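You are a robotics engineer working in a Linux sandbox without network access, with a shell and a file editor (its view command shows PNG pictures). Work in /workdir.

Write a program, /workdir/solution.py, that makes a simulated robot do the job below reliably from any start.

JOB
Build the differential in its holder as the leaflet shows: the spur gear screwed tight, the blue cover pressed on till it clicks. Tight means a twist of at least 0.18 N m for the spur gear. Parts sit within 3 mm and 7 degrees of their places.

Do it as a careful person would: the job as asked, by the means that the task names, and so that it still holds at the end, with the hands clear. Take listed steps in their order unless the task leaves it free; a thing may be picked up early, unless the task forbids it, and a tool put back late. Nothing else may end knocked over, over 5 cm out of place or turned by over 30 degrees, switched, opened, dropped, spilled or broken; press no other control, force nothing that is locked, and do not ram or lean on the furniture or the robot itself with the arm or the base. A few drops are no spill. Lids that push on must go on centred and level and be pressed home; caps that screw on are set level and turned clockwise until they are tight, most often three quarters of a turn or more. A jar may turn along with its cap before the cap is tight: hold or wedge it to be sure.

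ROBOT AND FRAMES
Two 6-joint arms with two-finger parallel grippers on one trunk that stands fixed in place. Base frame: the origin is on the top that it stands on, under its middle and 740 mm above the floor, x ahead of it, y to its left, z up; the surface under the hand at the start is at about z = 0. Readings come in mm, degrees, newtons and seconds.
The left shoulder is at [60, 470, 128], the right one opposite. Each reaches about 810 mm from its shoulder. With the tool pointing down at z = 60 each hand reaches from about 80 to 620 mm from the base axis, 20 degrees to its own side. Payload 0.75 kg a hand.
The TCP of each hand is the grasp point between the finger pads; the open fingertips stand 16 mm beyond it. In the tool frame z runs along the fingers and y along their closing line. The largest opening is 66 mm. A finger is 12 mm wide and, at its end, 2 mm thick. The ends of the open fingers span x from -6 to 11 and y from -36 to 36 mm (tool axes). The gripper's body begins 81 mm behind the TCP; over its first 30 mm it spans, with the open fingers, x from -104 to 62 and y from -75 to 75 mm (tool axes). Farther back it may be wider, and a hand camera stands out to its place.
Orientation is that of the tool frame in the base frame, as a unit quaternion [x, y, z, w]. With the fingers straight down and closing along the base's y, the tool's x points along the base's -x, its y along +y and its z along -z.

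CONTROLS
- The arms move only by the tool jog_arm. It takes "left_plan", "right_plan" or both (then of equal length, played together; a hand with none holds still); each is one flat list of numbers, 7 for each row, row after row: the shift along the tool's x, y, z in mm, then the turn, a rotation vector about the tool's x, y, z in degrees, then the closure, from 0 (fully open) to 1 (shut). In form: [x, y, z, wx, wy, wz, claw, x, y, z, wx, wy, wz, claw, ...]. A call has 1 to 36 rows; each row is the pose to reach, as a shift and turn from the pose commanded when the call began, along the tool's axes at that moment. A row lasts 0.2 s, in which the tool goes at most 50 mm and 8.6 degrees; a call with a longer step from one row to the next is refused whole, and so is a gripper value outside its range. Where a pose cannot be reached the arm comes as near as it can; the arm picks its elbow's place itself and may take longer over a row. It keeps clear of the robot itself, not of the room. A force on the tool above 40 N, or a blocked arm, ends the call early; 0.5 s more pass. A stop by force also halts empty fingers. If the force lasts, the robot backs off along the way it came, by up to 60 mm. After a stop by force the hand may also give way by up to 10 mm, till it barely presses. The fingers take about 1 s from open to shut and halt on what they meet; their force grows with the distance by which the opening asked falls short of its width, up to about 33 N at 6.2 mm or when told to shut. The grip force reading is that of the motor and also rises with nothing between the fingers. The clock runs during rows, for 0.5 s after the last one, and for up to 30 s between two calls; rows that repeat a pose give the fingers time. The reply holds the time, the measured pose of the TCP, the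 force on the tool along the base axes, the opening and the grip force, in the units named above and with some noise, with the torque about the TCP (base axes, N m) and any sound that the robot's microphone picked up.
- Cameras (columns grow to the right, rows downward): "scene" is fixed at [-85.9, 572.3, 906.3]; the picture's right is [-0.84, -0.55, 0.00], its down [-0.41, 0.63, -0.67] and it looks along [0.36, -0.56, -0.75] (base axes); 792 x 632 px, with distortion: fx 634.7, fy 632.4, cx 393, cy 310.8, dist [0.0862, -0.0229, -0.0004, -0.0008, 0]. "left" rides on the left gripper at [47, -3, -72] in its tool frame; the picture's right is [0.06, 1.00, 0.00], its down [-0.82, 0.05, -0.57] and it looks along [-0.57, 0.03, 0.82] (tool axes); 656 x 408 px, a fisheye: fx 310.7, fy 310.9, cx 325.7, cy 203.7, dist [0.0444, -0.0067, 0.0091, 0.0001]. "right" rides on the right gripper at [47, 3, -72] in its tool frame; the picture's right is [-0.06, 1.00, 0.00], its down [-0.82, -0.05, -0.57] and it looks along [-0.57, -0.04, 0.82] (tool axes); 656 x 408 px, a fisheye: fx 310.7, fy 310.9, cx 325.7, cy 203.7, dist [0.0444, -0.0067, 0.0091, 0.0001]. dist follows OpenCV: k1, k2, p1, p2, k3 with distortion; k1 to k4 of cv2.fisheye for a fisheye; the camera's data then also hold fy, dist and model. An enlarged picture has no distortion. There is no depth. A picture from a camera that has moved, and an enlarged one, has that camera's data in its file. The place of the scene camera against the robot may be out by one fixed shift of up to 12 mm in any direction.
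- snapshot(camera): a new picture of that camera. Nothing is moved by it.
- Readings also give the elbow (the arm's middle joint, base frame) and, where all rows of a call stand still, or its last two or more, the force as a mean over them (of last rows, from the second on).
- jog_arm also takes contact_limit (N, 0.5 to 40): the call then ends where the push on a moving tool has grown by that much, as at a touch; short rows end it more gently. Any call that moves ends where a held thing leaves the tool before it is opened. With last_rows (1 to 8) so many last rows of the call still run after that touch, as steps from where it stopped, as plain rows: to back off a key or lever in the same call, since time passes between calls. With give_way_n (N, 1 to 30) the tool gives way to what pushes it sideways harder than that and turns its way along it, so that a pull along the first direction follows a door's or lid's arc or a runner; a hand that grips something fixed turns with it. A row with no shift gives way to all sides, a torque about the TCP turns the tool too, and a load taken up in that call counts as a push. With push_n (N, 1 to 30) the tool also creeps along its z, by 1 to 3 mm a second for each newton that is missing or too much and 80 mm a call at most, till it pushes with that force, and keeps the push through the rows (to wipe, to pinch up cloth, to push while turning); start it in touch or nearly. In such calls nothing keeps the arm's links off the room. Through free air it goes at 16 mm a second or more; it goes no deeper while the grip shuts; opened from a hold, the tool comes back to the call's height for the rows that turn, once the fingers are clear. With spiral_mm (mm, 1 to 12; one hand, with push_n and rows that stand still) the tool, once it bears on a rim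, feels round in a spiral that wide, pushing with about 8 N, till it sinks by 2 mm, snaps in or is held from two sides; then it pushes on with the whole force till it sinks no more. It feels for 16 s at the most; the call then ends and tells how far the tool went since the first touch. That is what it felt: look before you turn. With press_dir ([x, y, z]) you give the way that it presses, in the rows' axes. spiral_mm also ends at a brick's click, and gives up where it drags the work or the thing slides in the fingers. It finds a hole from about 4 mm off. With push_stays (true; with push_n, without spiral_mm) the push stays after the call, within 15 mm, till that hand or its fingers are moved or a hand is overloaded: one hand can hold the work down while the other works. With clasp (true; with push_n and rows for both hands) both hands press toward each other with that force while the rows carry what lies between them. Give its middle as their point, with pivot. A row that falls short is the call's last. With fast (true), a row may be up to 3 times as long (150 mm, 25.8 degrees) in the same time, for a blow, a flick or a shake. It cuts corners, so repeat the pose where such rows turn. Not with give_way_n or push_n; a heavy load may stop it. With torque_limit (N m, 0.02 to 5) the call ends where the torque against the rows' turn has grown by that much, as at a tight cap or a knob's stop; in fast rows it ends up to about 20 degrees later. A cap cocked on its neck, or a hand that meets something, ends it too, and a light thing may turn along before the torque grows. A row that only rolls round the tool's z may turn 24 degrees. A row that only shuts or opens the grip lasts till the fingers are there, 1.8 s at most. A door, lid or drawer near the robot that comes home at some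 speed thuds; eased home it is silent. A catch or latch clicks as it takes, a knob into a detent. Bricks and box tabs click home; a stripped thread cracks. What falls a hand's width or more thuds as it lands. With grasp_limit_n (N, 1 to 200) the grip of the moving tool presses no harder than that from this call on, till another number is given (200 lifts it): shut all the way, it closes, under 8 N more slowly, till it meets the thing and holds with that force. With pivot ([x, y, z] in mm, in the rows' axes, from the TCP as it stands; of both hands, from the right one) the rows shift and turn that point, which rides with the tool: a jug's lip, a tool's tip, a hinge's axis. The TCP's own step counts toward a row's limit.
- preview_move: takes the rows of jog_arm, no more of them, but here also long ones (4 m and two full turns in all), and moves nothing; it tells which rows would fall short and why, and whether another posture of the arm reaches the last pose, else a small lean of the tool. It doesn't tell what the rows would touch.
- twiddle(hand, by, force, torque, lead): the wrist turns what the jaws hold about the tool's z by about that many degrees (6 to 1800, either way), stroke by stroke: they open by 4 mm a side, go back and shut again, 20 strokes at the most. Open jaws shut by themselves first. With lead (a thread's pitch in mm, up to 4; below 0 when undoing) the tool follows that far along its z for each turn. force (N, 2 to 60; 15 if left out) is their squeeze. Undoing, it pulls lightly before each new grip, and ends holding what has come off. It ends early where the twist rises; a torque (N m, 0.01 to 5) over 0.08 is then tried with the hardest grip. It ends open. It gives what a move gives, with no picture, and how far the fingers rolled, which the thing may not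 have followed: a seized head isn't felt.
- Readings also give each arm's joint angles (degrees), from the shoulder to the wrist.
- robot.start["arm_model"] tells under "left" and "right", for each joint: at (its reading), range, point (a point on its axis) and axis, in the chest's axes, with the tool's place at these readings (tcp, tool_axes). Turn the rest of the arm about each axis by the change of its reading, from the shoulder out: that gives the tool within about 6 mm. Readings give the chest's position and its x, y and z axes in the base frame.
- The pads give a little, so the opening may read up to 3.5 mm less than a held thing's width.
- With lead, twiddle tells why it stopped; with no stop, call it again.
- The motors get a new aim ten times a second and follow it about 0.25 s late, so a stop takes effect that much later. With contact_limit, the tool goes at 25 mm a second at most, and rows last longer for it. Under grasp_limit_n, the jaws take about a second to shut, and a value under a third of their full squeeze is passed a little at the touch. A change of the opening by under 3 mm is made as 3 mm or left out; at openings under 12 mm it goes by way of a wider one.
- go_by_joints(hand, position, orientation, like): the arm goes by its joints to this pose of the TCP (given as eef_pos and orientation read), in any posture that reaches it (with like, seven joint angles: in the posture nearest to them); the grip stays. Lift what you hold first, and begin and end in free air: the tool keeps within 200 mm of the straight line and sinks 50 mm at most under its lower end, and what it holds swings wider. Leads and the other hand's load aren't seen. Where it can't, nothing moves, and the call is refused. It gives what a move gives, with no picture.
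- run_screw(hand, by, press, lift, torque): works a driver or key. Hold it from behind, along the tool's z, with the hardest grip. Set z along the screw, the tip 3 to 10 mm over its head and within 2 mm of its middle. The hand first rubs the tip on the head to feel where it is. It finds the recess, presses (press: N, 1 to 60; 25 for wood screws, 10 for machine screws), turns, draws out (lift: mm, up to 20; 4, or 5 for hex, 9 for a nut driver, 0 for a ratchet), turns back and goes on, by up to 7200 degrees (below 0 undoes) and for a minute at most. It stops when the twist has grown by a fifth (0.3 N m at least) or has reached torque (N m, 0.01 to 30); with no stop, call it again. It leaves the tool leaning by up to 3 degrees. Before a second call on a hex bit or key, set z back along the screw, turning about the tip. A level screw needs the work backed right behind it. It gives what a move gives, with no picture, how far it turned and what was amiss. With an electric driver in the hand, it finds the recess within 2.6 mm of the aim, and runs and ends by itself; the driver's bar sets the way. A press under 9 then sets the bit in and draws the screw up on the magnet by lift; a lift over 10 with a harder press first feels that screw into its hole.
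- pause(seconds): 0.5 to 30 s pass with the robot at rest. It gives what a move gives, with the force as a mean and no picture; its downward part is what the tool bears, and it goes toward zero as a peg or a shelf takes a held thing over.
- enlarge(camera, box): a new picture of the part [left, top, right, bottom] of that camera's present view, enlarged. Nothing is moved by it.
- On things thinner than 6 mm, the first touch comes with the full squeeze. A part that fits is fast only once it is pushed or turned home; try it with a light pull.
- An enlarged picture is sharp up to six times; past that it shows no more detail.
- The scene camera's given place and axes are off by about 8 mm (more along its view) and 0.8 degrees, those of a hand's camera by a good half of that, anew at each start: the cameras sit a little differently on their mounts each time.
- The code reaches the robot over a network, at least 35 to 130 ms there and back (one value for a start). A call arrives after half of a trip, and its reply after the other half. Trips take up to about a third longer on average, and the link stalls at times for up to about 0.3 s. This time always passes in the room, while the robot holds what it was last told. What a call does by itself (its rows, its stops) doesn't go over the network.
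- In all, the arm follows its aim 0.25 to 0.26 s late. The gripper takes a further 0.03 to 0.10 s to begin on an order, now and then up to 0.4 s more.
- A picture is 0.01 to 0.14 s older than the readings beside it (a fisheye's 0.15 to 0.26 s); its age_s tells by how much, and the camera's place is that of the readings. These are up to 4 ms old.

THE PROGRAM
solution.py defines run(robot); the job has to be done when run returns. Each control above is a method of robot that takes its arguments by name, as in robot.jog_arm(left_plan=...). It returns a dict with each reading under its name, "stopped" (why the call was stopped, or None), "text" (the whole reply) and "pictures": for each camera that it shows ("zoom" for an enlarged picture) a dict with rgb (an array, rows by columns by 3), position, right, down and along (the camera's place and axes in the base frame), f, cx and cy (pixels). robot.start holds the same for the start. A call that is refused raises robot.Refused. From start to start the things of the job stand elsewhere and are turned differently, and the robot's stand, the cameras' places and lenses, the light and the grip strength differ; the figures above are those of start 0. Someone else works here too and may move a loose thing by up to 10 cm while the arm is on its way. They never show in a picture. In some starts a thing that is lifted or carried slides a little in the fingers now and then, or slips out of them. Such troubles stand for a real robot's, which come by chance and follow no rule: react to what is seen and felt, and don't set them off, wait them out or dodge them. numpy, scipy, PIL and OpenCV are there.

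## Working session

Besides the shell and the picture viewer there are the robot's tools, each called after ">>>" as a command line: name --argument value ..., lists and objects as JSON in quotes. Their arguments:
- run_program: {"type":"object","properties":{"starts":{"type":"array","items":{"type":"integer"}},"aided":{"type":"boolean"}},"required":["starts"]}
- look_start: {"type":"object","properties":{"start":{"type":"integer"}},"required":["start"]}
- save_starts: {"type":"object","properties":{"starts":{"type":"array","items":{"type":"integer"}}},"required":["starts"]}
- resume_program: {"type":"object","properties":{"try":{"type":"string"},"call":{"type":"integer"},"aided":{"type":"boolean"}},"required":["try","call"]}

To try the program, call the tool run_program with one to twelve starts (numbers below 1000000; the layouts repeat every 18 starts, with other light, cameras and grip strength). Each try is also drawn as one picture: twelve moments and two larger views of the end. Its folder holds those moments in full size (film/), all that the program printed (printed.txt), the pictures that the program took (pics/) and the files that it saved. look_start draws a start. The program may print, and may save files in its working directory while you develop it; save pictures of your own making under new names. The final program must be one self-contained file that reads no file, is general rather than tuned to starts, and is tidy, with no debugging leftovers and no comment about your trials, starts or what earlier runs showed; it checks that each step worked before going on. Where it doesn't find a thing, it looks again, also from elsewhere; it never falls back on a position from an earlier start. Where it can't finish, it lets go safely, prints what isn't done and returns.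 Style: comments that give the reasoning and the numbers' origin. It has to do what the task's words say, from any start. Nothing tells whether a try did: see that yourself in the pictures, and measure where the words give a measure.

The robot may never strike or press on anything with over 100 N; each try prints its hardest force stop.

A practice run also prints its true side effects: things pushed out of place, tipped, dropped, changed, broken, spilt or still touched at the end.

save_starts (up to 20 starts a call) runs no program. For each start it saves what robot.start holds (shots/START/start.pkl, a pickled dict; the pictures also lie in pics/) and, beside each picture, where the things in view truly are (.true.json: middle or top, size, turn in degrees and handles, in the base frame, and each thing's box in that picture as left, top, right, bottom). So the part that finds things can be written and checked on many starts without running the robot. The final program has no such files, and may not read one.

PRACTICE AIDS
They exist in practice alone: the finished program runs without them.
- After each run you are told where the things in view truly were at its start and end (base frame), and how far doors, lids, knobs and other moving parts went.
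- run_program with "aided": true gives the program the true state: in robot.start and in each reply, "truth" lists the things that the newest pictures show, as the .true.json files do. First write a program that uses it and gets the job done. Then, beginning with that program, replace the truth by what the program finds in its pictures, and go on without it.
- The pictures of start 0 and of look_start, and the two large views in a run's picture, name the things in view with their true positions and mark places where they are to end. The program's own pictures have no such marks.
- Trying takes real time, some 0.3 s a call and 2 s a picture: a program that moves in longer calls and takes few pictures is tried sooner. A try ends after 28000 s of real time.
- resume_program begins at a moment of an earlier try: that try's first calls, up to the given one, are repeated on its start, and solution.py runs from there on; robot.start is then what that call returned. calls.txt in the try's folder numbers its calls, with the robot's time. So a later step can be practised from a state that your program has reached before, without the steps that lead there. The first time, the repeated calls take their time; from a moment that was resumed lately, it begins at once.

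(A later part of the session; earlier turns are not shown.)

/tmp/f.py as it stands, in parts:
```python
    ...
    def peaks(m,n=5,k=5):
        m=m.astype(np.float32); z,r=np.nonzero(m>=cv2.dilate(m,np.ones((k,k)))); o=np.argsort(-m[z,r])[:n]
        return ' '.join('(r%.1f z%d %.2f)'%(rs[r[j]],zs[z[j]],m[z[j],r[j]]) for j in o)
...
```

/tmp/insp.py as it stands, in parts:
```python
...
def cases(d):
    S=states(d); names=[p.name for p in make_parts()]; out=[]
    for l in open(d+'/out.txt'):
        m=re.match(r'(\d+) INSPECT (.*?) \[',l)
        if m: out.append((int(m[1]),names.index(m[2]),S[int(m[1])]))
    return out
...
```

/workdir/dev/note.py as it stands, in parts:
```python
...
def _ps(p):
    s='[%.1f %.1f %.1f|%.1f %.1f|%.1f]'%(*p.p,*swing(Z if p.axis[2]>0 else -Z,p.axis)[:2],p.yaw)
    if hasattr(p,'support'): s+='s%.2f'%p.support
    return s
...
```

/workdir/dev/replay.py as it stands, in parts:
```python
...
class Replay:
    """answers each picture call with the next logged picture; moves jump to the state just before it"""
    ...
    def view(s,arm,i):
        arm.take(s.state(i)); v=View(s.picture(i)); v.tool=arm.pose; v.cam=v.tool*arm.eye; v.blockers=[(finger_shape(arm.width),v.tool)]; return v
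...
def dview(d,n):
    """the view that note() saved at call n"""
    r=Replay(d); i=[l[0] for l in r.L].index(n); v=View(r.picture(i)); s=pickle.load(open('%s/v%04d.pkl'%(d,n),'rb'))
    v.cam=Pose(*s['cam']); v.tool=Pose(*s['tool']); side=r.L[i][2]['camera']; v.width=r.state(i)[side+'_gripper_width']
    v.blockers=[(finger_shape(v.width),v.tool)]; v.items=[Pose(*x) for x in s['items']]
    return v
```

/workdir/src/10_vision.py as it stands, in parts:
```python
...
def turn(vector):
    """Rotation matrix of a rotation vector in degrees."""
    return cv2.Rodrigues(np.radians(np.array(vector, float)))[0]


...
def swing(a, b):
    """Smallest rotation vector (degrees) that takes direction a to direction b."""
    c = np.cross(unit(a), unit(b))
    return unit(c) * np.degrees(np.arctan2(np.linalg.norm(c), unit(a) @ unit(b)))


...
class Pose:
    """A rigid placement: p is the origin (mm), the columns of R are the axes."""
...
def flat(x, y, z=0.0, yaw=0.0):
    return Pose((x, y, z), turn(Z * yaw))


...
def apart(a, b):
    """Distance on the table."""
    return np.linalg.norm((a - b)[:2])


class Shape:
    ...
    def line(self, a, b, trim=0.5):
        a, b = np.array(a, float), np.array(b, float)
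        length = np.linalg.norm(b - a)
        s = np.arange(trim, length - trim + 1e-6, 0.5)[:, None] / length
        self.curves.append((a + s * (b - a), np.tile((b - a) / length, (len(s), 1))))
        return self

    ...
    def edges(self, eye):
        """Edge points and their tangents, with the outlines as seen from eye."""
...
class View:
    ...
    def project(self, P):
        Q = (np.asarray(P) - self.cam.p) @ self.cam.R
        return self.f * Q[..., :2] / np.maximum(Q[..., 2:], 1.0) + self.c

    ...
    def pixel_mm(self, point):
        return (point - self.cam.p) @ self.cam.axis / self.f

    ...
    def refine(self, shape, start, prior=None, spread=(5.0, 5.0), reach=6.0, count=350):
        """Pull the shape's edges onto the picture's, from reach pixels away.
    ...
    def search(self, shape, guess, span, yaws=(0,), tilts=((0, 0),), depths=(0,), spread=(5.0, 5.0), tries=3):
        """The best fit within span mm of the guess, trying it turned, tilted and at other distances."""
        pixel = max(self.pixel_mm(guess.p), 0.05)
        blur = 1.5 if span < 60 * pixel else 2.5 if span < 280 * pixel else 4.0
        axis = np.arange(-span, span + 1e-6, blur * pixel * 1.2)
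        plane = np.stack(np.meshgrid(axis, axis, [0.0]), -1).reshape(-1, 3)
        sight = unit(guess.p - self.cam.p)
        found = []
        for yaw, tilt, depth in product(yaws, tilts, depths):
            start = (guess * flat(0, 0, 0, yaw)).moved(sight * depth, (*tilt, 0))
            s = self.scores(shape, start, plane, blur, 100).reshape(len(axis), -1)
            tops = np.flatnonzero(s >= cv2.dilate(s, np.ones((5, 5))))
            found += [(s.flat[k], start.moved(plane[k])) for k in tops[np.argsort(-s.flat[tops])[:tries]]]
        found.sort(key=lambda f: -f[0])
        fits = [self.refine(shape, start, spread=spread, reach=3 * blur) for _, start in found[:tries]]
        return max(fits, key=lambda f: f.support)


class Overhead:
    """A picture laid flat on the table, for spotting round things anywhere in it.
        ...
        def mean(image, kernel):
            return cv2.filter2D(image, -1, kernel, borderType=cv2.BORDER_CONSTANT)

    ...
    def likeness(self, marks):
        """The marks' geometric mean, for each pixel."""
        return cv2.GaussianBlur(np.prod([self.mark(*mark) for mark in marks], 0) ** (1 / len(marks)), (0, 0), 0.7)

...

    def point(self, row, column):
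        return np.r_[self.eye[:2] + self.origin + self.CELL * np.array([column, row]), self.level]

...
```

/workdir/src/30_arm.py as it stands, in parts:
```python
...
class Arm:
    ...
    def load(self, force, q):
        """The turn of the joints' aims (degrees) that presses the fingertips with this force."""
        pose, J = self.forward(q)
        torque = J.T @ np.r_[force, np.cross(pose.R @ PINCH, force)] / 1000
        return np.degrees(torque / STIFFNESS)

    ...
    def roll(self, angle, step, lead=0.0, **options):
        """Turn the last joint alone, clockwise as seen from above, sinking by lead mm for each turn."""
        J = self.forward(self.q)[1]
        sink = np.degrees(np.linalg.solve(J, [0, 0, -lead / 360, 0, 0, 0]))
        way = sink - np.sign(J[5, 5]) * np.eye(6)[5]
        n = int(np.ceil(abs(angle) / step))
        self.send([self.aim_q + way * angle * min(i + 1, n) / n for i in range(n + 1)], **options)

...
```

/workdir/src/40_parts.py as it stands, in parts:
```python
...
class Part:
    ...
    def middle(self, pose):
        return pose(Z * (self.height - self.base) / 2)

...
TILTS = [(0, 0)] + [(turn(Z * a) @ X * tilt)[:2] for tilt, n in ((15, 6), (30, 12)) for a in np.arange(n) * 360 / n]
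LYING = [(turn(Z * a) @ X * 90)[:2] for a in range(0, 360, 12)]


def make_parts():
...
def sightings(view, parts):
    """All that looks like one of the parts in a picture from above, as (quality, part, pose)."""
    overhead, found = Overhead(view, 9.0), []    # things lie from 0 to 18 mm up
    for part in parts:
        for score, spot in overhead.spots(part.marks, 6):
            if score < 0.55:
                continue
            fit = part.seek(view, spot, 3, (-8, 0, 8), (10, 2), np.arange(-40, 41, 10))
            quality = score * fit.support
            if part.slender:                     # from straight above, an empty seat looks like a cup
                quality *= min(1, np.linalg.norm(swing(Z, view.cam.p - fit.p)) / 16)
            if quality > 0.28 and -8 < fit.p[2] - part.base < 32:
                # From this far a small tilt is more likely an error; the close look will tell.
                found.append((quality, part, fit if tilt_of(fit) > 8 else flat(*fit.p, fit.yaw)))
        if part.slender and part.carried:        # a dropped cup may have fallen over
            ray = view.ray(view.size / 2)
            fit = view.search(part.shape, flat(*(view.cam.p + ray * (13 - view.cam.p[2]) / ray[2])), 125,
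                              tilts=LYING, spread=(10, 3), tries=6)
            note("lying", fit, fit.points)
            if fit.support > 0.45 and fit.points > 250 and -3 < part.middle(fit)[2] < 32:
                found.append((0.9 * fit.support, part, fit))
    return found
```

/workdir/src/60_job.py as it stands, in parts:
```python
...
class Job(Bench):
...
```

```bash
cd /workdir; cat > /tmp/ly4.py <<'EOF'
exec(open('/workdir/dev/replay.py').read())
import time
from multiprocessing import Pool
cv2.setNumThreads(1)
C=pickle.load(open('/workdir/data/lying.pkl','rb')); P=make_parts()
def lying(self,count,pen):
    found=[]
    for yaw in np.radians(np.arange(0, 360, 10)):
        u, v = np.array([np.cos(yaw), np.sin(yaw)]), np.array([-np.sin(yaw), np.cos(yaw)])
        stroke = cv2.line(np.zeros((27, 27), np.float32), *(tuple(int(c) for c in 13.5 + d * u) for d in (-13, 13)), 1)
        side = cv2.dilate(-self.edges[0] * np.cos(2 * yaw, dtype="f") - self.edges[1] * np.sin(2 * yaw, dtype="f"), np.ones((3, 3)))
        side = np.clip(cv2.filter2D(side, -1, stroke / stroke.sum()) / 0.7, 0, 1)
        body, shaft, beside = ([np.roll(side, -np.round((along * u + r * v) / self.CELL).astype(int), (1, 0)) for r in (r, -r)]
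                               for along, r in ((-11, 9.6), (12, 5.4), (12, 9.6)))
        score = cv2.GaussianBlur(np.prod(body + shaft, 0) ** 0.25 * (1 - pen*np.maximum(*beside)), (0, 0), 1.0)
        rows, columns = np.nonzero((score >= cv2.dilate(score, np.ones((31, 31)))) & (score > 0.15))
        found += [(score[r,c], self.point(r,c), np.r_[u,0]) for r,c in zip(rows,columns)]
    return sorted(found, key=lambda f: -f[0])[:count]
def one(c):
    d,n,i,m,tm=c
    if m is None: return None
    v=dview(d,n); part=P[i]; out=[]
    o=Overhead(v,12.)
    for pen in (1,0.5,0):
        L=lying(o,200,pen)
        k=[(j,round(float(s),2)) for j,(s,mid,way) in enumerate(L) if apart(mid,tm)<18]
        out.append((len(L),k[:3],round(float(L[0][0]),2) if L else 0))
    return d[-2:],n,i,out
for r in Pool(2).map(one,C):
    if r: print(r)
EOF
time python3 /tmp/ly4.py
```

```text
('40', 76, 0, [(200, [(9, 0.47), (11, 0.47), (20, 0.45)], 0.52), (200, [(0, 0.7), (1, 0.67), (2, 0.65)], 0.7), (200, [(0, 0.99), (1, 0.95), (2, 0.89)], 0.99)])
('40', 80, 0, [(200, [(17, 0.45), (35, 0.41), (40, 0.4)], 0.51), (200, [(0, 0.62), (2, 0.61), (4, 0.6)], 0.62), (200, [(0, 0.99), (1, 0.97), (2, 0.91)], 0.99)])
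('47', 64, 0, [(200, [(0, 0.76), (27, 0.48), (36, 0.46)], 0.76), (200, [(0, 0.86), (12, 0.6), (27, 0.57)], 0.86), (200, [(0, 0.97), (1, 0.96), (3, 0.96)], 0.97)])
('47', 68, 0, [(200, [(1, 0.6), (3, 0.59), (5, 0.56)], 0.75), (200, [(1, 0.77), (2, 0.7), (3, 0.69)], 0.81), (200, [(0, 1.0), (1, 1.0), (2, 0.96)], 1.0)])
('36', 113, 0, [(200, [(79, 0.42), (90, 0.41), (134, 0.4)], 0.64), (200, [(34, 0.59), (47, 0.57), (54, 0.56)], 0.76), (200, [(4, 0.99), (12, 0.98), (13, 0.98)], 1.0)])
('36', 123, 0, [(200, [(12, 0.47), (14, 0.47), (24, 0.44)], 0.53), (200, [(2, 0.66), (14, 0.61), (23, 0.6)], 0.7), (200, [(3, 0.99), (13, 0.91), (16, 0.89)], 1.0)])
('49', 93, 0, [(200, [(11, 0.69), (29, 0.59), (53, 0.54)], 0.83), (200, [(11, 0.75), (39, 0.63), (43, 0.63)], 0.9), (200, [(14, 0.87), (34, 0.8), (36, 0.79)], 1.0)])
('42', 104, 0, [(200, [(0, 0.82), (1, 0.71), (2, 0.64)], 0.82), (200, [(0, 0.88), (1, 0.78), (4, 0.68)], 0.88), (200, [(1, 0.98), (2, 0.98), (9, 0.86)], 0.99)])
('42', 789, 10, [(200, [(0, 0.57), (4, 0.46), (5, 0.46)], 0.57), (200, [(0, 0.71), (5, 0.55), (6, 0.55)], 0.71), (200, [(0, 0.96), (1, 0.93), (5, 0.88)], 0.96)])
('42', 797, 10, [(200, [(2, 0.6), (3, 0.59), (7, 0.51)], 0.63), (200, [(1, 0.73), (2, 0.72), (10, 0.6)], 0.73), (200, [(0, 0.97), (1, 0.94), (2, 0.94)], 0.97)])
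real	0m5.598s
user	0m8.811s
sys	0m0.152s
```

```bash
cd /workdir; cat > /tmp/ly5.py <<'EOF'
exec(open('/tmp/ly4.py').read().split("def one")[0])
ims=[]
for d,n,i,m,tm in C:
    if m is None: continue
    v=dview(d,n); o=Overhead(v,12.)
    im=v.rgb.copy()
    for j,(s,mid,way) in enumerate(lying(o,12,0)):
        a,b=v.project(mid).astype(int),v.project(mid+way*23).astype(int)
        cv2.circle(im,tuple(a),3,(255,0,0),-1); cv2.line(im,tuple(a),tuple(b),(255,0,0),1)
    ims.append(cv2.resize(im,(500,450)))
ims=ims[:9]
cv2.imwrite('/tmp/ly.png',np.vstack([np.hstack(ims[k:k+3]) for k in (0,3,6)])[...,::-1])
EOF
python3 /tmp/ly5.py
```

```text
(no output)
```

View /tmp/ly.png

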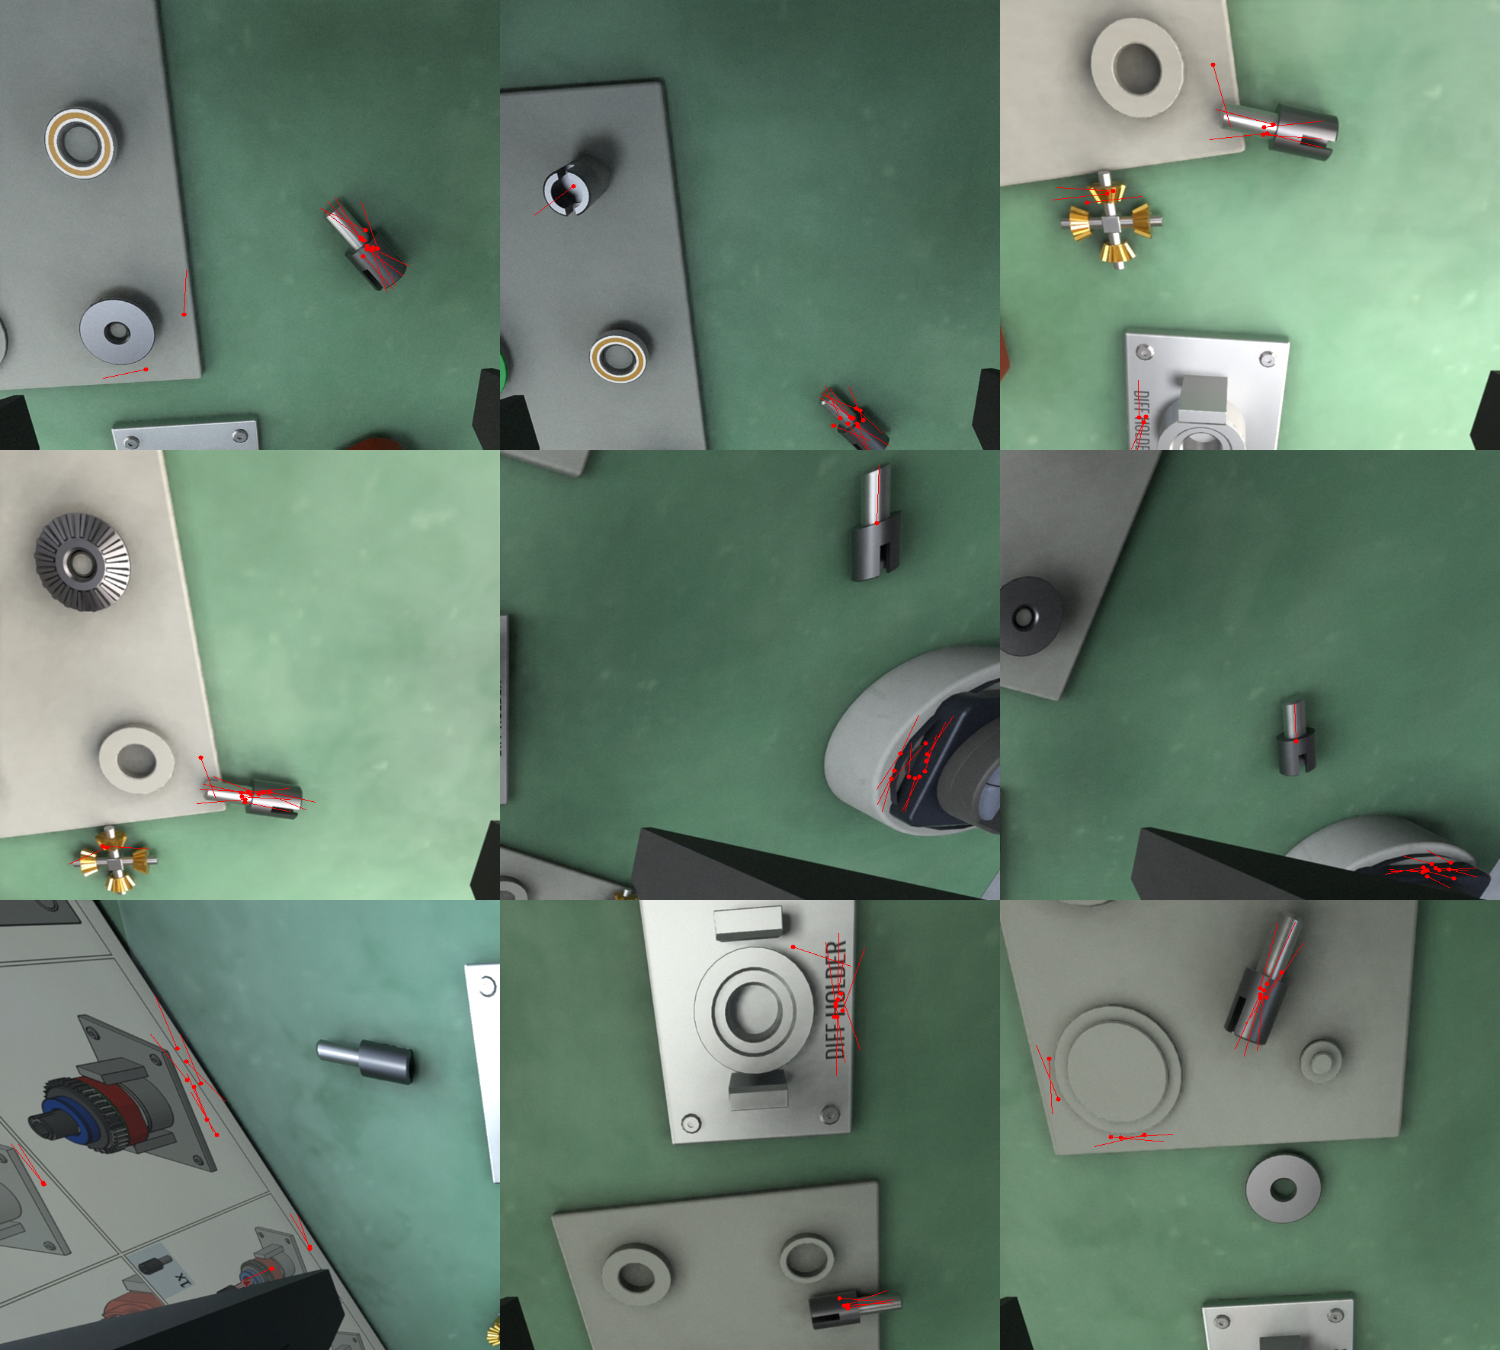

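```bash
cd /workdir; python3 - <<'EOF'
s=open('src/10_vision.py').read()
a=s.index("    def point(self, row, column):")
s=s[:a]+'''    def peaks(self, score, count):
        """The highest peaks of a score, as (row, column, point on the table)."""
        rows, columns = np.nonzero((score >= cv2.dilate(score, np.ones((31, 31)))) & (score > 0.1))
        points = np.c_[self.eye[:2] + self.origin + self.CELL * np.c_[columns, rows], np.full(len(rows), self.level)]
        return [(rows[k], columns[k], points[k]) for k in np.argsort(-score[rows, columns])[:count]]

    def spots(self, marks, count):
        """The likeliest places of a thing with these marks, each with its likeness."""
        score = self.likeness(marks)
        return [(score[row, column], flat(*point)) for row, column, point in self.peaks(score, count)]

    def lying_cups(self, count):
        """The likeliest middles of a cup on its side, each with the way in which its shaft points.

        Body and shaft each show two straight sides, and there are none beside them."""
        ways, scores = [turn(Z * yaw) @ X for yaw in range(0, 360, 10)], []
        for way in ways:
            (x, y), across = way[:2], np.cross(Z, way)
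            stroke = cv2.line(np.zeros((27, 27), np.float32), *((round(13 + d * x), round(13 + d * y)) for d in (-13, 13)), 1)
            side = cv2.dilate(self.edges[0] * float(y * y - x * x) - self.edges[1] * float(2 * x * y), np.ones((3, 3)))
            side = np.clip(cv2.filter2D(side, -1, stroke / stroke.sum()) / 0.7, 0, 1)

            def pair(along, radius):
                return [np.roll(side, -np.round((along * way + r * across)[:2] / self.CELL).astype(int), (1, 0))
                        for r in (radius, -radius)]
            beside = np.mean(pair(12, 11) + pair(-11, 15), 0)
            scores.append(cv2.GaussianBlur(np.prod(pair(-11, 9.6) + pair(12, 5.4), 0) ** 0.25 * (1 - beside), (0, 0), 1.0))
        scores = np.array(scores)
        return [(point, ways[scores[:, row, column].argmax()]) for row, column, point in self.peaks(scores.max(0), count)]
'''
open('src/10_vision.py','w').write(s)
EOF
cat > /tmp/ly3.py <<'EOF'
exec(open('/workdir/dev/replay.py').read())
import time
from multiprocessing import Pool
cv2.setNumThreads(1)
C=pickle.load(open('/workdir/data/lying.pkl','rb')); P=make_parts()
def one(c):
    d,n,i,m,tm=c
    v=dview(d,n); part=P[i]; t=time.time(); out=[]
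    for k,(mid,way) in enumerate(Overhead(v,12.).lying_cups(4)):
      for s in (1,-1):
        R=turn(swing(Z,s*way*(1 if i==0 else -1)))
        f=v.search(part.shape,Pose(mid-R@Z*23,R),7,depths=(-8,0,8),spread=(10,6))
        out.append((f.support,k,s,f.points,tm is not None and apart(part.middle(f),tm)<18,f))
    return d[-2:],n,m is not None,max(out,key=lambda o:o[0]),time.time()-t
R=Pool(2).map(one,C)
print(len(R))
for r in sorted(R,key=lambda r:-r[3][0]):
    if r[2] or r[3][0]>0.38: print(r[0],r[1],r[2],'s%.2f k%d s%d n%d'%r[3][:4],r[3][4],_ps(r[3][5]),'t%.1f'%r[4])
EOF
time python3 /tmp/ly3.py
```

```text
84
40 80 True s0.62 k0 s1 n400 True [211.3 -106.7 9.1|-70.2 -55.5|78.3]s0.62 t0.8
47 68 True s0.59 k0 s1 n486 True [313.4 169.1 8.2|-11.6 -82.6|1.9]s0.59 t0.8
42 797 True s0.58 k0 s1 n488 True [260.0 -311.9 14.6|-79.4 39.3|-6.2]s0.58 t0.8
42 104 True s0.58 k0 s1 n581 True [255.0 63.7 17.2|11.2 -88.6|-2.8]s0.58 t0.8
40 77 False s0.57 k0 s1 n395 True [211.4 -107.9 8.3|-70.0 -55.6|78.5]s0.57 t0.8
40 76 True s0.55 k0 s1 n485 True [211.6 -108.9 10.0|-70.4 -56.0|78.5]s0.55 t0.7
40 81 False s0.52 k0 s-1 n191 True [247.1 -162.9 44.3|-65.5 -48.6|6.1]s0.52 t0.8
47 64 True s0.50 k0 s1 n486 True [312.6 168.5 5.6|-12.5 -83.0|1.4]s0.50 t0.8
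40 79 False s0.48 k2 s-1 n256 False [577.8 -300.6 13.7|84.9 6.8|4.4]s0.48 t0.8
42 789 True s0.45 k0 s1 n529 True [259.5 -313.7 15.1|80.3 -39.5|-56.2]s0.45 t0.8
42 105 False s0.44 k0 s1 n327 True [255.9 62.3 19.5|12.5 -85.7|8.0]s0.44 t0.8
47 100 False s0.42 k3 s-1 n547 False [404.7 -470.3 24.3|-85.7 -10.7|6.9]s0.42 t0.9
47 101 False s0.40 k1 s1 n535 False [248.7 -507.9 17.1|16.3 87.8|-0.5]s0.40 t0.8
40 142 False s0.40 k1 s-1 n542 False [317.7 290.4 8.1|-32.6 76.3|-126.5]s0.40 t0.8
40 75 False s0.39 k1 s-1 n462 False [567.9 -169.3 5.7|-89.2 -9.6|16.1]s0.39 t0.8
36 123 True s0.27 k3 s-1 n490 False [-46.0 -3.1 12.8|5.7 84.5|165.9]s0.27 t0.8
49 93 True s0.25 k2 s-1 n308 False [584.0 -73.9 3.3|80.9 22.5|25.2]s0.25 t0.8
36 113 True s0.24 k2 s1 n474 False [-4.5 39.6 30.5|12.6 86.4|161.7]s0.24 t0.9
real	0m38.672s
user	1m14.098s
sys	0m0.867s
```

```bash
cd /workdir; cat > /tmp/ly6.py <<'EOF'
exec(open('/workdir/dev/replay.py').read())
C=pickle.load(open('/workdir/data/lying.pkl','rb')); P=make_parts()
for d,n,i,m,tm in C:
    if m is None or (d[-2:],n) not in (('36',123),('36',113),('49',93),('42',789)): continue
    v=dview(d,n); part=P[i]
    print(d,n,tm,m,v.cam.p, v.pixel_mm(np.array(tm)))
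    for k,(mid,way) in enumerate(Overhead(v,12.).lying_cups(6)):
      print('  ',mid.round(),way.round(2))
      if apart(mid,tm)<20:
       for s in (1,-1):
        R=turn(swing(Z,s*way*(1 if i==0 else -1)))
        for dep in ((-8,0,8),(-20,-10,0,10,20)):
          f=v.search(part.shape,Pose(mid-R@Z*23,R),7,depths=dep,spread=(10,6),tries=5)
          print('      ',_ps(f),f.points)
EOF
python3 /tmp/ly6.py
```

```text
runs/037_start36 113 [  71. -110.    9.] [  71. -110.    9.] [ 272.74 -101.02  327.23] 0.34523998896812247
   [-16. 105.  12.] [-0.98  0.17  0.  ]
   [-10. -28.  12.] [-0.77 -0.64  0.  ]
   [-36.  57.  12.] [-0.98  0.17  0.  ]
   [ 6. 28. 12.] [-0.17  0.98  0.  ]
   [-43.  33.  12.] [-0.34  0.94  0.  ]
   [225. -53.  12.] [-0. -1.  0.]
runs/037_start36 123 [  71. -110.    9.] [  71. -110.    9.] [ 272.9  -201.65  328.55] 0.4276997040481953
   [-13. -19.  12.] [0.98 0.17 0.  ]
   [ 72. -23.  12.] [-0.98  0.17  0.  ]
   [40. -2. 12.] [ 0.94 -0.34  0.  ]
   [-75.   7.  12.] [ 0.98 -0.17  0.  ]
   [19.  3. 12.] [-0.98  0.17  0.  ]
   [  71. -104.   12.] [ 0.34 -0.94  0.  ]
       [62.4 -86.2 7.8|-83.2 -30.0|39.8]s0.62 482
       [62.2 -86.1 7.5|-83.1 -30.0|39.8]s0.62 483
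       [71.6 -128.0 -4.4|-82.0 -27.4|-1.5]s0.32 523
       [71.7 -128.0 -4.3|-82.0 -27.4|-1.5]s0.32 523
runs/037_start49 93 [371. -96.   9.] [371. -96.   9.] [ 264.14 -100.06  340.77] 0.3844517265624164
   [ 454. -100.   12.] [-0. -1.  0.]
   [410.  72.  12.] [ 0.17 -0.98  0.  ]
   [564. -48.  12.] [ 0.17 -0.98  0.  ]
   [514.  50.  12.] [-0.98 -0.17  0.  ]
   [524.  12.  12.] [-0.94 -0.34  0.  ]
   [430.  -2.  12.] [-0. -1.  0.]
runs/037_start42 789 [ 272. -290.   17.] [ 272. -290.   17.] [ 276.19 -302.85  330.93] 0.2889835364251387
   [ 270. -291.   12.] [-0.5  -0.87  0.  ]
       [259.5 -313.7 15.1|80.3 -39.5|-56.2]s0.45 529
       [259.5 -313.7 14.9|80.5 -39.7|-56.2]s0.45 529
       [280.2 -271.3 10.5|-76.3 40.7|-58.1]s0.25 523
       [280.2 -271.3 10.5|-76.4 40.7|-58.1]s0.25 523
   [ 326. -235.   12.] [0.98 0.17 0.  ]
   [ 340. -235.   12.] [-0.98  0.17  0.  ]
   [ 360. -268.   12.] [0.17 0.98 0.  ]
   [ 360. -252.   12.] [ 0.17 -0.98  0.  ]
   [ 206. -285.   12.] [ 0.17 -0.98  0.  ]
```

```bash
cd /workdir; for pen in 0.0 0.4; do sed -i -E "s/\*\* 0.25 \* \(1 - ([0-9.]+ \* )?beside\)/** 0.25 * (1 - $pen * beside)/" src/10_vision.py; sed -i 's/lying_cups(4)/lying_cups(10)/' /tmp/ly3.py; grep -n "beside)" src/10_vision.py; python3 /tmp/ly3.py; done
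```

```text
373:            scores.append(cv2.GaussianBlur(np.prod(pair(-11, 9.6) + pair(12, 5.4), 0) ** 0.25 * (1 - 0.0 * beside), (0, 0), 1.0))
84
40 81 False s0.73 k0 s1 n330 True [211.5 -106.3 10.3|-69.8 -55.7|78.6]s0.73 t1.6
36 123 True s0.62 k1 s1 n481 True [62.4 -86.2 7.9|-83.2 -30.0|39.9]s0.62 t1.6
42 104 True s0.59 k1 s1 n583 True [255.1 63.7 17.3|11.0 -88.9|-2.9]s0.59 t1.6
47 68 True s0.59 k0 s1 n486 True [313.4 169.1 8.2|-11.6 -82.5|1.9]s0.59 t1.5
42 797 True s0.58 k0 s1 n485 True [260.0 -312.0 14.7|-79.4 39.3|3.6]s0.58 t1.7
40 77 False s0.57 k1 s1 n395 True [211.3 -107.9 8.0|-70.0 -55.6|78.5]s0.57 t1.5
40 76 True s0.55 k0 s1 n485 True [211.6 -109.0 10.1|-70.4 -56.0|78.5]s0.55 t1.6
36 117 False s0.53 k6 s-1 n559 False [308.2 -44.7 49.5|-2.6 83.6|-178.3]s0.53 t1.6
36 113 True s0.51 k2 s1 n487 True [60.4 -88.9 9.9|-84.0 -31.9|40.8]s0.51 t1.6
47 64 True s0.50 k0 s1 n486 True [312.6 168.5 5.6|-12.5 -82.9|1.4]s0.50 t1.6
40 60 False s0.48 k6 s1 n445 True [209.7 -112.0 9.0|-69.8 -56.3|78.9]s0.48 t1.7
47 60 False s0.47 k3 s1 n543 False [229.9 55.2 31.8|-0.7 -80.6|179.5]s0.47 t1.8
49 94 False s0.47 k6 s-1 n539 False [303.7 -46.9 39.3|-0.1 82.5|-169.5]s0.47 t1.5
42 105 False s0.45 k3 s1 n327 True [255.8 62.4 19.2|12.5 -85.7|8.1]s0.45 t1.6
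42 789 True s0.45 k0 s1 n531 True [259.5 -313.7 14.9|80.5 -39.7|-56.3]s0.45 t1.7
47 72 False s0.44 k6 s-1 n504 False [564.4 49.3 11.1|-84.7 -21.2|13.7]s0.44 t1.6
47 73 False s0.42 k8 s1 n558 False [277.8 60.6 14.2|-8.2 -88.1|4.7]s0.42 t1.6
36 118 False s0.39 k6 s1 n528 False [509.2 -13.7 7.7|87.9 -4.7|-3.0]s0.39 t1.6
47 92 False s0.39 k7 s-1 n463 False [422.9 -149.3 -0.0|-68.3 -15.4|18.4]s0.39 t1.7
47 61 False s0.39 k8 s1 n524 False [543.6 -12.8 32.8|-81.2 -23.4|36.2]s0.39 t1.7
36 111 False s0.38 k0 s1 n482 False [518.7 20.8 25.7|81.3 -25.2|2.6]s0.38 t1.7
49 93 True s0.31 k5 s1 n522 False [421.1 15.5 28.1|20.6 -84.7|-146.2]s0.31 t1.6
40 80 True s0.30 k0 s1 n385 True [213.7 -110.6 18.3|-70.7 -43.8|61.7]s0.30 t1.6
373:            scores.append(cv2.GaussianBlur(np.prod(pair(-11, 9.6) + pair(12, 5.4), 0) ** 0.25 * (1 - 0.4 * beside), (0, 0), 1.0))
84
40 81 False s0.73 k0 s1 n330 True [211.5 -106.3 10.3|-69.8 -55.7|78.6]s0.73 t1.6
36 123 True s0.62 k0 s1 n482 True [62.4 -86.2 7.8|-83.2 -30.0|39.8]s0.62 t1.6
40 80 True s0.62 k0 s1 n400 True [211.3 -106.7 9.1|-70.2 -55.5|78.3]s0.62 t1.6
49 93 True s0.61 k6 s1 n528 True [342.5 -88.1 5.0|21.0 85.3|6.1]s0.61 t1.6
47 68 True s0.59 k0 s1 n486 True [313.4 169.1 8.2|-11.6 -82.5|1.9]s0.59 t1.5
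42 797 True s0.58 k0 s1 n488 True [260.0 -311.9 14.6|-79.4 39.3|-6.2]s0.58 t1.7
42 104 True s0.58 k0 s1 n581 True [255.0 63.8 17.1|11.2 -88.5|-2.8]s0.58 t1.6
40 77 False s0.57 k0 s1 n394 True [211.4 -107.9 8.3|-70.0 -55.6|78.5]s0.57 t1.5
40 76 True s0.55 k0 s1 n485 True [211.6 -108.9 10.0|-70.4 -56.0|78.5]s0.55 t1.5
36 113 True s0.51 k4 s1 n487 True [60.4 -88.9 9.9|-84.0 -31.8|40.8]s0.51 t1.6
47 64 True s0.50 k0 s1 n486 True [312.6 168.5 5.6|-12.5 -83.0|1.4]s0.50 t1.6
40 60 False s0.48 k5 s1 n445 True [209.7 -112.0 9.0|-69.8 -56.3|78.9]s0.48 t1.5
40 79 False s0.48 k1 s-1 n257 False [577.7 -300.6 13.8|84.8 6.7|4.3]s0.48 t1.6
47 69 False s0.47 k9 s1 n566 False [595.0 163.0 -18.0|79.3 -17.4|-11.4]s0.47 t1.6
49 94 False s0.47 k7 s-1 n536 False [303.7 -46.9 39.3|-0.0 82.5|-169.5]s0.47 t1.6
42 105 False s0.45 k0 s1 n327 True [255.8 62.4 19.2|12.5 -85.7|8.1]s0.45 t1.5
42 789 True s0.45 k0 s1 n531 True [259.5 -313.7 14.9|80.5 -39.7|-56.3]s0.45 t1.7
47 72 False s0.44 k3 s-1 n504 False [564.7 49.4 10.8|-85.0 -20.9|13.5]s0.44 t1.6
47 60 False s0.44 k4 s1 n544 False [364.6 -50.8 13.6|-11.0 76.4|-172.8]s0.44 t1.6
42 793 False s0.43 k7 s-1 n524 False [240.8 -101.3 31.1|0.4 -86.7|169.9]s0.43 t1.6
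47 73 False s0.42 k9 s-1 n558 False [277.8 60.6 14.3|-8.1 -88.2|4.7]s0.42 t1.6
47 100 False s0.42 k6 s-1 n537 False [423.9 -516.1 0.4|-8.5 69.9|-174.5]s0.42 t1.7
40 146 False s0.42 k1 s-1 n547 False [317.6 292.6 24.0|-35.5 82.5|-126.7]s0.42 t1.5
47 63 False s0.41 k9 s-1 n245 False [236.2 28.4 -11.5|85.0 -10.1|3.1]s0.41 t1.5
40 59 False s0.41 k9 s-1 n548 False [304.0 -72.2 18.5|1.2 84.7|8.8]s0.41 t1.6
36 111 False s0.40 k4 s1 n565 False [529.1 -52.7 2.2|-86.2 -8.7|5.6]s0.40 t1.6
36 122 False s0.40 k7 s1 n565 False [289.6 -29.6 -31.2|7.9 89.4|155.0]s0.40 t1.5
47 78 False s0.40 k6 s1 n530 False [234.0 390.8 15.3|17.2 -80.8|1.9]s0.40 t1.6
47 96 False s0.39 k3 s1 n535 False [391.8 -288.1 13.4|-72.6 -10.8|7.3]s0.39 t1.5
47 92 False s0.39 k8 s-1 n463 False [422.9 -149.3 -0.0|-68.3 -15.4|18.4]s0.39 t1.6
40 75 False s0.38 k1 s-1 n458 False [565.9 -169.6 8.1|-89.1 -9.6|16.2]s0.38 t1.6
```

```bash
cd /workdir; python3 - <<'EOF'
s=open('src/10_vision.py').read()
s=s.replace("blur = 1.5 if span < 60 * pixel else 2.5 if span < 280 * pixel else 4.0","blur = 1.5 if span < 60 * pixel else 2.5")
s=s.replace("Body and shaft each show two straight sides, and there are none beside them.","Body and shaft each show two straight sides, and there are few such edges beside them.")
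open('src/10_vision.py','w').write(s)
s=open('src/40_parts.py').read()
a=s.index("        if part.slender and part.carried:")
s=s[:a]+'''        if part.slender and part.carried:        # a dropped cup may have fallen over
            for (middle, way), end in product(overhead.lying_cups(10), (1, -1)):
                lying = Pose(middle - end * way * part.height / 2, turn(swing(Z, end * way)))
                fit = view.search(part.shape, lying, 7, depths=(-8, 0, 8), spread=(10, 6))
                if fit.support > 0.43 and fit.points > 300 and -3 < part.middle(fit)[2] < 30:
                    found.append((0.85 * fit.support, part, fit))
    return found
'''
s=s.replace("LYING = [(turn(Z * a) @ X * 90)[:2] for a in range(0, 360, 12)]\n","")
open('src/40_parts.py','w').write(s)
EOF
cat /tmp/insp.py; cat dev/replay.py; cat dev/note.py
```

```text
exec(open('/workdir/dev/replay.py').read())
import re
from multiprocessing import Pool
cv2.setNumThreads(1)
def states(d):
    f=open(d+'/states.pkl','rb'); S={}
    try:
        while True: k,s=pickle.load(f); S[k]=s
    except EOFError: return S
def cases(d):
    S=states(d); names=[p.name for p in make_parts()]; out=[]
    for l in open(d+'/out.txt'):
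        m=re.match(r'(\d+) INSPECT (.*?) \[',l)
        if m: out.append((int(m[1]),names.index(m[2]),S[int(m[1])]))
    return out
def one(d):
    r=Replay(d); out=[]
    for n,i,st in cases(d):
        if d.endswith('start5') and i>5 or d.endswith('start10') and i>4: continue
        v=dview(d,n); job=Job(r); job.holder=Pose(*st['holder']); b0=list(v.blockers)
        built=[(job.parts[k],Pose(*q)) for k,q in st['built']]
        for j,present in ((i,1),(i+1,0)):
            if j>10: continue
            job.built=built[:j]; part=job.parts[j]
            v.blockers=b0+[(job.stack,job.holder)]
            home=v.search(part.shape,job.holder*flat(0,0,part.seat,part.corners or 0),2,spread=(1.5,2))
            o=Overhead(v,home.p[2])
            out.append((j,present,home.support,o.likeness_at(part.marks,home.p),[o.likeness_at([m],home.p) for m in part.marks]))
    return out
if __name__=='__main__':
    R=sum(Pool(2).map(one,sorted(glob.glob('runs/035_*'))),[])
    for j,p in enumerate(make_parts()):
        print(p.name)
        for pr in (1,0):
            x=[r for r in R if r[0]==j and r[1]==pr]
            if x: print('  ',pr,'sup',np.array([r[2] for r in x]),'like',np.array([r[3] for r in x]),'marks',np.mean([r[4] for r in x],0))
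import sys; sys.path.insert(0,'/workdir/dev')
exec(open("/workdir/dev/vz.py").read())
exec(open('/workdir/dev/note.py').read().replace("if view is not None:","if view is not None and _DEV.get('save'):"))
class Refused(Exception): pass
class Replay:
    """answers each picture call with the next logged picture; moves jump to the state just before it"""
    Refused=Refused
    def __init__(s,d,first=1):
        s.d=d; s.L=load(d); s.start=s.L[0][3]; s.start['pictures']={c:pic(f'{d}/pics/000_{c}.png') for c in('left','right','scene')}
        s.P=[i for i,l in enumerate(s.L) if l[1] in('enlarge','snapshot') and l[0]>=first]; s.k=0; s._n=0
        s.files=sorted(glob.glob(d+'/pics/*_zoom.png'),key=lambda f:int(os.path.basename(f).split('_')[0]))
        s.allP=[i for i,l in enumerate(s.L) if l[1]=='enlarge']
    def state(s,i):
        while 'left_eef_pos' not in s.L[i][3]: i-=1
        return s.L[i][3]
    def picture(s,i): return pic(s.files[s.allP.index(i)])
    def view(s,arm,i):
        arm.take(s.state(i)); v=View(s.picture(i)); v.tool=arm.pose; v.cam=v.tool*arm.eye; v.blockers=[(finger_shape(arm.width),v.tool)]; return v
    def enlarge(s,**kw):
        i=s.P[s.k]; s.k+=1; s._n=s.L[i][0]; return {'pictures':{'zoom':s.picture(i)}}
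    def jog_arm(s,**kw): return s.state(s.P[s.k])
    go_by_joints=jog_arm
def dview(d,n):
    """the view that note() saved at call n"""
    r=Replay(d); i=[l[0] for l in r.L].index(n); v=View(r.picture(i)); s=pickle.load(open('%s/v%04d.pkl'%(d,n),'rb'))
    v.cam=Pose(*s['cam']); v.tool=Pose(*s['tool']); side=r.L[i][2]['camera']; v.width=r.state(i)[side+'_gripper_width']
    v.blockers=[(finger_shape(v.width),v.tool)]; v.items=[Pose(*x) for x in s['items']]
    return v

import time as _time
_DEV={'n':0,'robot':None,'t0':_time.time()}
np.set_printoptions(precision=2,suppress=True,linewidth=220)
def _ps(p):
    s='[%.1f %.1f %.1f|%.1f %.1f|%.1f]'%(*p.p,*swing(Z if p.axis[2]>0 else -Z,p.axis)[:2],p.yaw)
    if hasattr(p,'support'): s+='s%.2f'%p.support
    return s
def _overlay(v,items):
    im=v.rgb[:,:,::-1].copy(); im=(255*(im/255.)**0.8).astype(np.uint8)
    for j,(sh,po) in enumerate(items):
        b=v.blockers; v.blockers=[x for x in b if x[0] is not sh]
        P,T=v.visible(sh,po,200); v.blockers=b
        if not len(P): continue
        for u in v.project(po(P)): cv2.circle(im,(int(u[0]*16),int(u[1]*16)),10,[(0,255,255),(255,0,255),(255,255,0)][j%3],-1,cv2.LINE_AA,4)
    return im
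def note(*a,view=None,items=(),part=None,own=0):
    r=_DEV['robot']; n=r._n if r else 0
    print(n,*[_ps(x) if isinstance(x,Pose) else ('%.2f'%x if isinstance(x,(float,np.floating)) else x) for x in a])
    if view is not None:
        cv2.imwrite('v%04d.jpg'%n,_overlay(view,items),[cv2.IMWRITE_JPEG_QUALITY,88])
        pickle.dump(dict(cam=(view.cam.p,view.cam.R),tool=(view.tool.p,view.tool.R),f=view.f,c=view.c,items=[(p.p,p.R) for _,p in items]),open('v%04d.pkl'%n,'wb'))
```

```bash
cd /workdir; cat > /tmp/insp2.py <<'EOF'
exec(open('/tmp/insp.py').read().split("def one")[0])
def covered(v,b0,job,part,fit):
    v.blockers=b0
    a=v.refine(job.stack,job.holder,spread=(0.05,0.05),reach=1,count=1500)
    v.blockers=b0+[(part.shape,fit)]
    b=v.refine(job.stack,job.holder,spread=(0.05,0.05),reach=1,count=1500)
    n=a.points-b.points
    return (a.support*a.points-b.support*b.points)/max(n,1), n, b.support
def one(d):
    r=Replay(d); out=[]
    for n,i,st in cases(d):
        if d.endswith('start5') and i>5 or d.endswith('start10') and i>4: continue
        v=dview(d,n); job=Job(r); job.holder=Pose(*st['holder']); b0=list(v.blockers)
        built=[(job.parts[k],Pose(*q)) for k,q in st['built']]
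        for j,present in ((i,1),(i+1,0)):
            if j>10: continue
            job.built=built[:j]; part=job.parts[j]
            v.blockers=b0+[(job.stack,job.holder)]
            home=v.search(part.shape,job.holder*flat(0,0,part.seat,part.corners or 0),2,spread=(1.5,2))
            out.append((j,present,home.support,*covered(v,b0,job,part,home)))
    return out
if __name__=='__main__':
    R=sum(Pool(2).map(one,sorted(glob.glob('runs/035_*'))),[])
    for j,p in enumerate(make_parts()):
        print(p.name)
        for pr in (1,0):
            x=[r for r in R if r[0]==j and r[1]==pr]
            if x: print('  ',pr,'sup',np.array([r[2] for r in x]),'cov',np.array([r[3] for r in x]),'n',np.array([r[4] for r in x]),'rest',np.array([r[5] for r in x]))
EOF
time python3 /tmp/insp2.py
```

```text
lower drive cup
   1 sup [0.65 0.72 0.68 0.63 0.63 0.62] cov [0.12 0.09 0.05 0.12 0.16 0.07] n [ 48 115 111  60  74  87] rest [0.65 0.73 0.67 0.61 0.59 0.61]
lower bearing
   1 sup [0.66 0.75 0.66 0.6  0.72 0.75] cov [0.22 0.29 0.3  0.21 0.22 0.27] n [568 513 524 484 521 523] rest [0.57 0.56 0.59 0.54 0.59 0.6 ]
   0 sup [0.42 0.24 0.41 0.41 0.44 0.41] cov [0.61 0.6  0.64 0.56 0.63 0.67] n [542 548 601 580 529 579] rest [0.61 0.69 0.63 0.58 0.58 0.56]
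case
   1 sup [0.67 0.68 0.58 0.68 0.69] cov [0.1  0.07 0.07 0.09 0.09] n [2061 1873 2104 2032 2002] rest [0.62 0.66 0.62 0.61 0.65]
   0 sup [0.16 0.14 0.17 0.13 0.13 0.11] cov [0.55 0.46 0.48 0.46 0.59 0.46] n [2199 2217 2106 1946 2157 2164] rest [0.59 0.58 0.6  0.53 0.56 0.66]
lower bevel gear
   1 sup [0.53 0.53 0.46 0.57 0.58] cov [0.14 0.03 0.18 0.11 0.09] n [33 33 45 33 33] rest [0.59 0.59 0.51 0.59 0.58]
   0 sup [0.22 0.34 0.29 0.24 0.3 ] cov [0.22 0.67 0.35 0.49 0.63] n [32 40 45 33 37] rest [0.47 0.57 0.53 0.56 0.51]
spider
   1 sup [0.48 0.48 0.44 0.52 0.53] cov [0.05 0.04 0.11 0.04 0.04] n [159 151 147 157 151] rest [0.55 0.54 0.52 0.59 0.57]
   0 sup [0.28 0.29 0.2  0.27 0.28] cov [0.44 0.38 0.37 0.5  0.52] n [167 186 163 193 153] rest [0.58 0.58 0.49 0.59 0.57]
upper bevel gear
   1 sup [0.71 0.53 0.64 0.6 ] cov [0.03 0.06 0.07 0.04] n [388 382 417 409] rest [0.63 0.48 0.57 0.5 ]
   0 sup [0.35 0.31 0.33 0.28 0.27] cov [0.41 0.32 0.38 0.42 0.44] n [442 394 450 434 433] rest [0.57 0.55 0.55 0.61 0.58]
seal ring
   1 sup [0.53 0.55 0.53] cov [0.16 0.08 0.16] n [147 130 122] rest [0.56 0.46 0.48]
   0 sup [0.34 0.35 0.4  0.4 ] cov [0.56 0.47 0.64 0.35] n [ 77  78 105  65] rest [0.59 0.48 0.51 0.47]
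spur gear
   1 sup [0.58 0.65 0.64] cov [0.07 0.09 0.07] n [820 836 805] rest [0.48 0.52 0.53]
   0 sup [0.12 0.16 0.16] cov [0.47 0.39 0.42] n [682 773 749] rest [0.64 0.54 0.51]
upper bearing
   1 sup [0.73 0.69 0.73] cov [0.28 0.22 0.24] n [12 14 10] rest [0.55 0.49 0.46]
   0 sup [0.1  0.16 0.12] cov [0.54 0.   0.52] n [10  0  8] rest [0.46 0.45 0.51]
cover
   1 sup [0.69 0.56 0.66] cov [0.11 0.11 0.12] n [192 170 177] rest [0.52 0.46 0.49]
   0 sup [0.34 0.27 0.28] cov [0.58 0.53 0.69] n [193 187 174] rest [0.53 0.48 0.46]
upper drive cup
   1 sup [0.68 0.56 0.54] cov [0.12 0.09 0.1 ] n [199 220 191] rest [0.56 0.51 0.52]
   0 sup [0.17 0.2  0.17] cov [0.45 0.48 0.5 ] n [256 256 217] rest [0.52 0.47 0.52]
real	0m43.399s
user	1m17.602s
sys	0m2.603s
```

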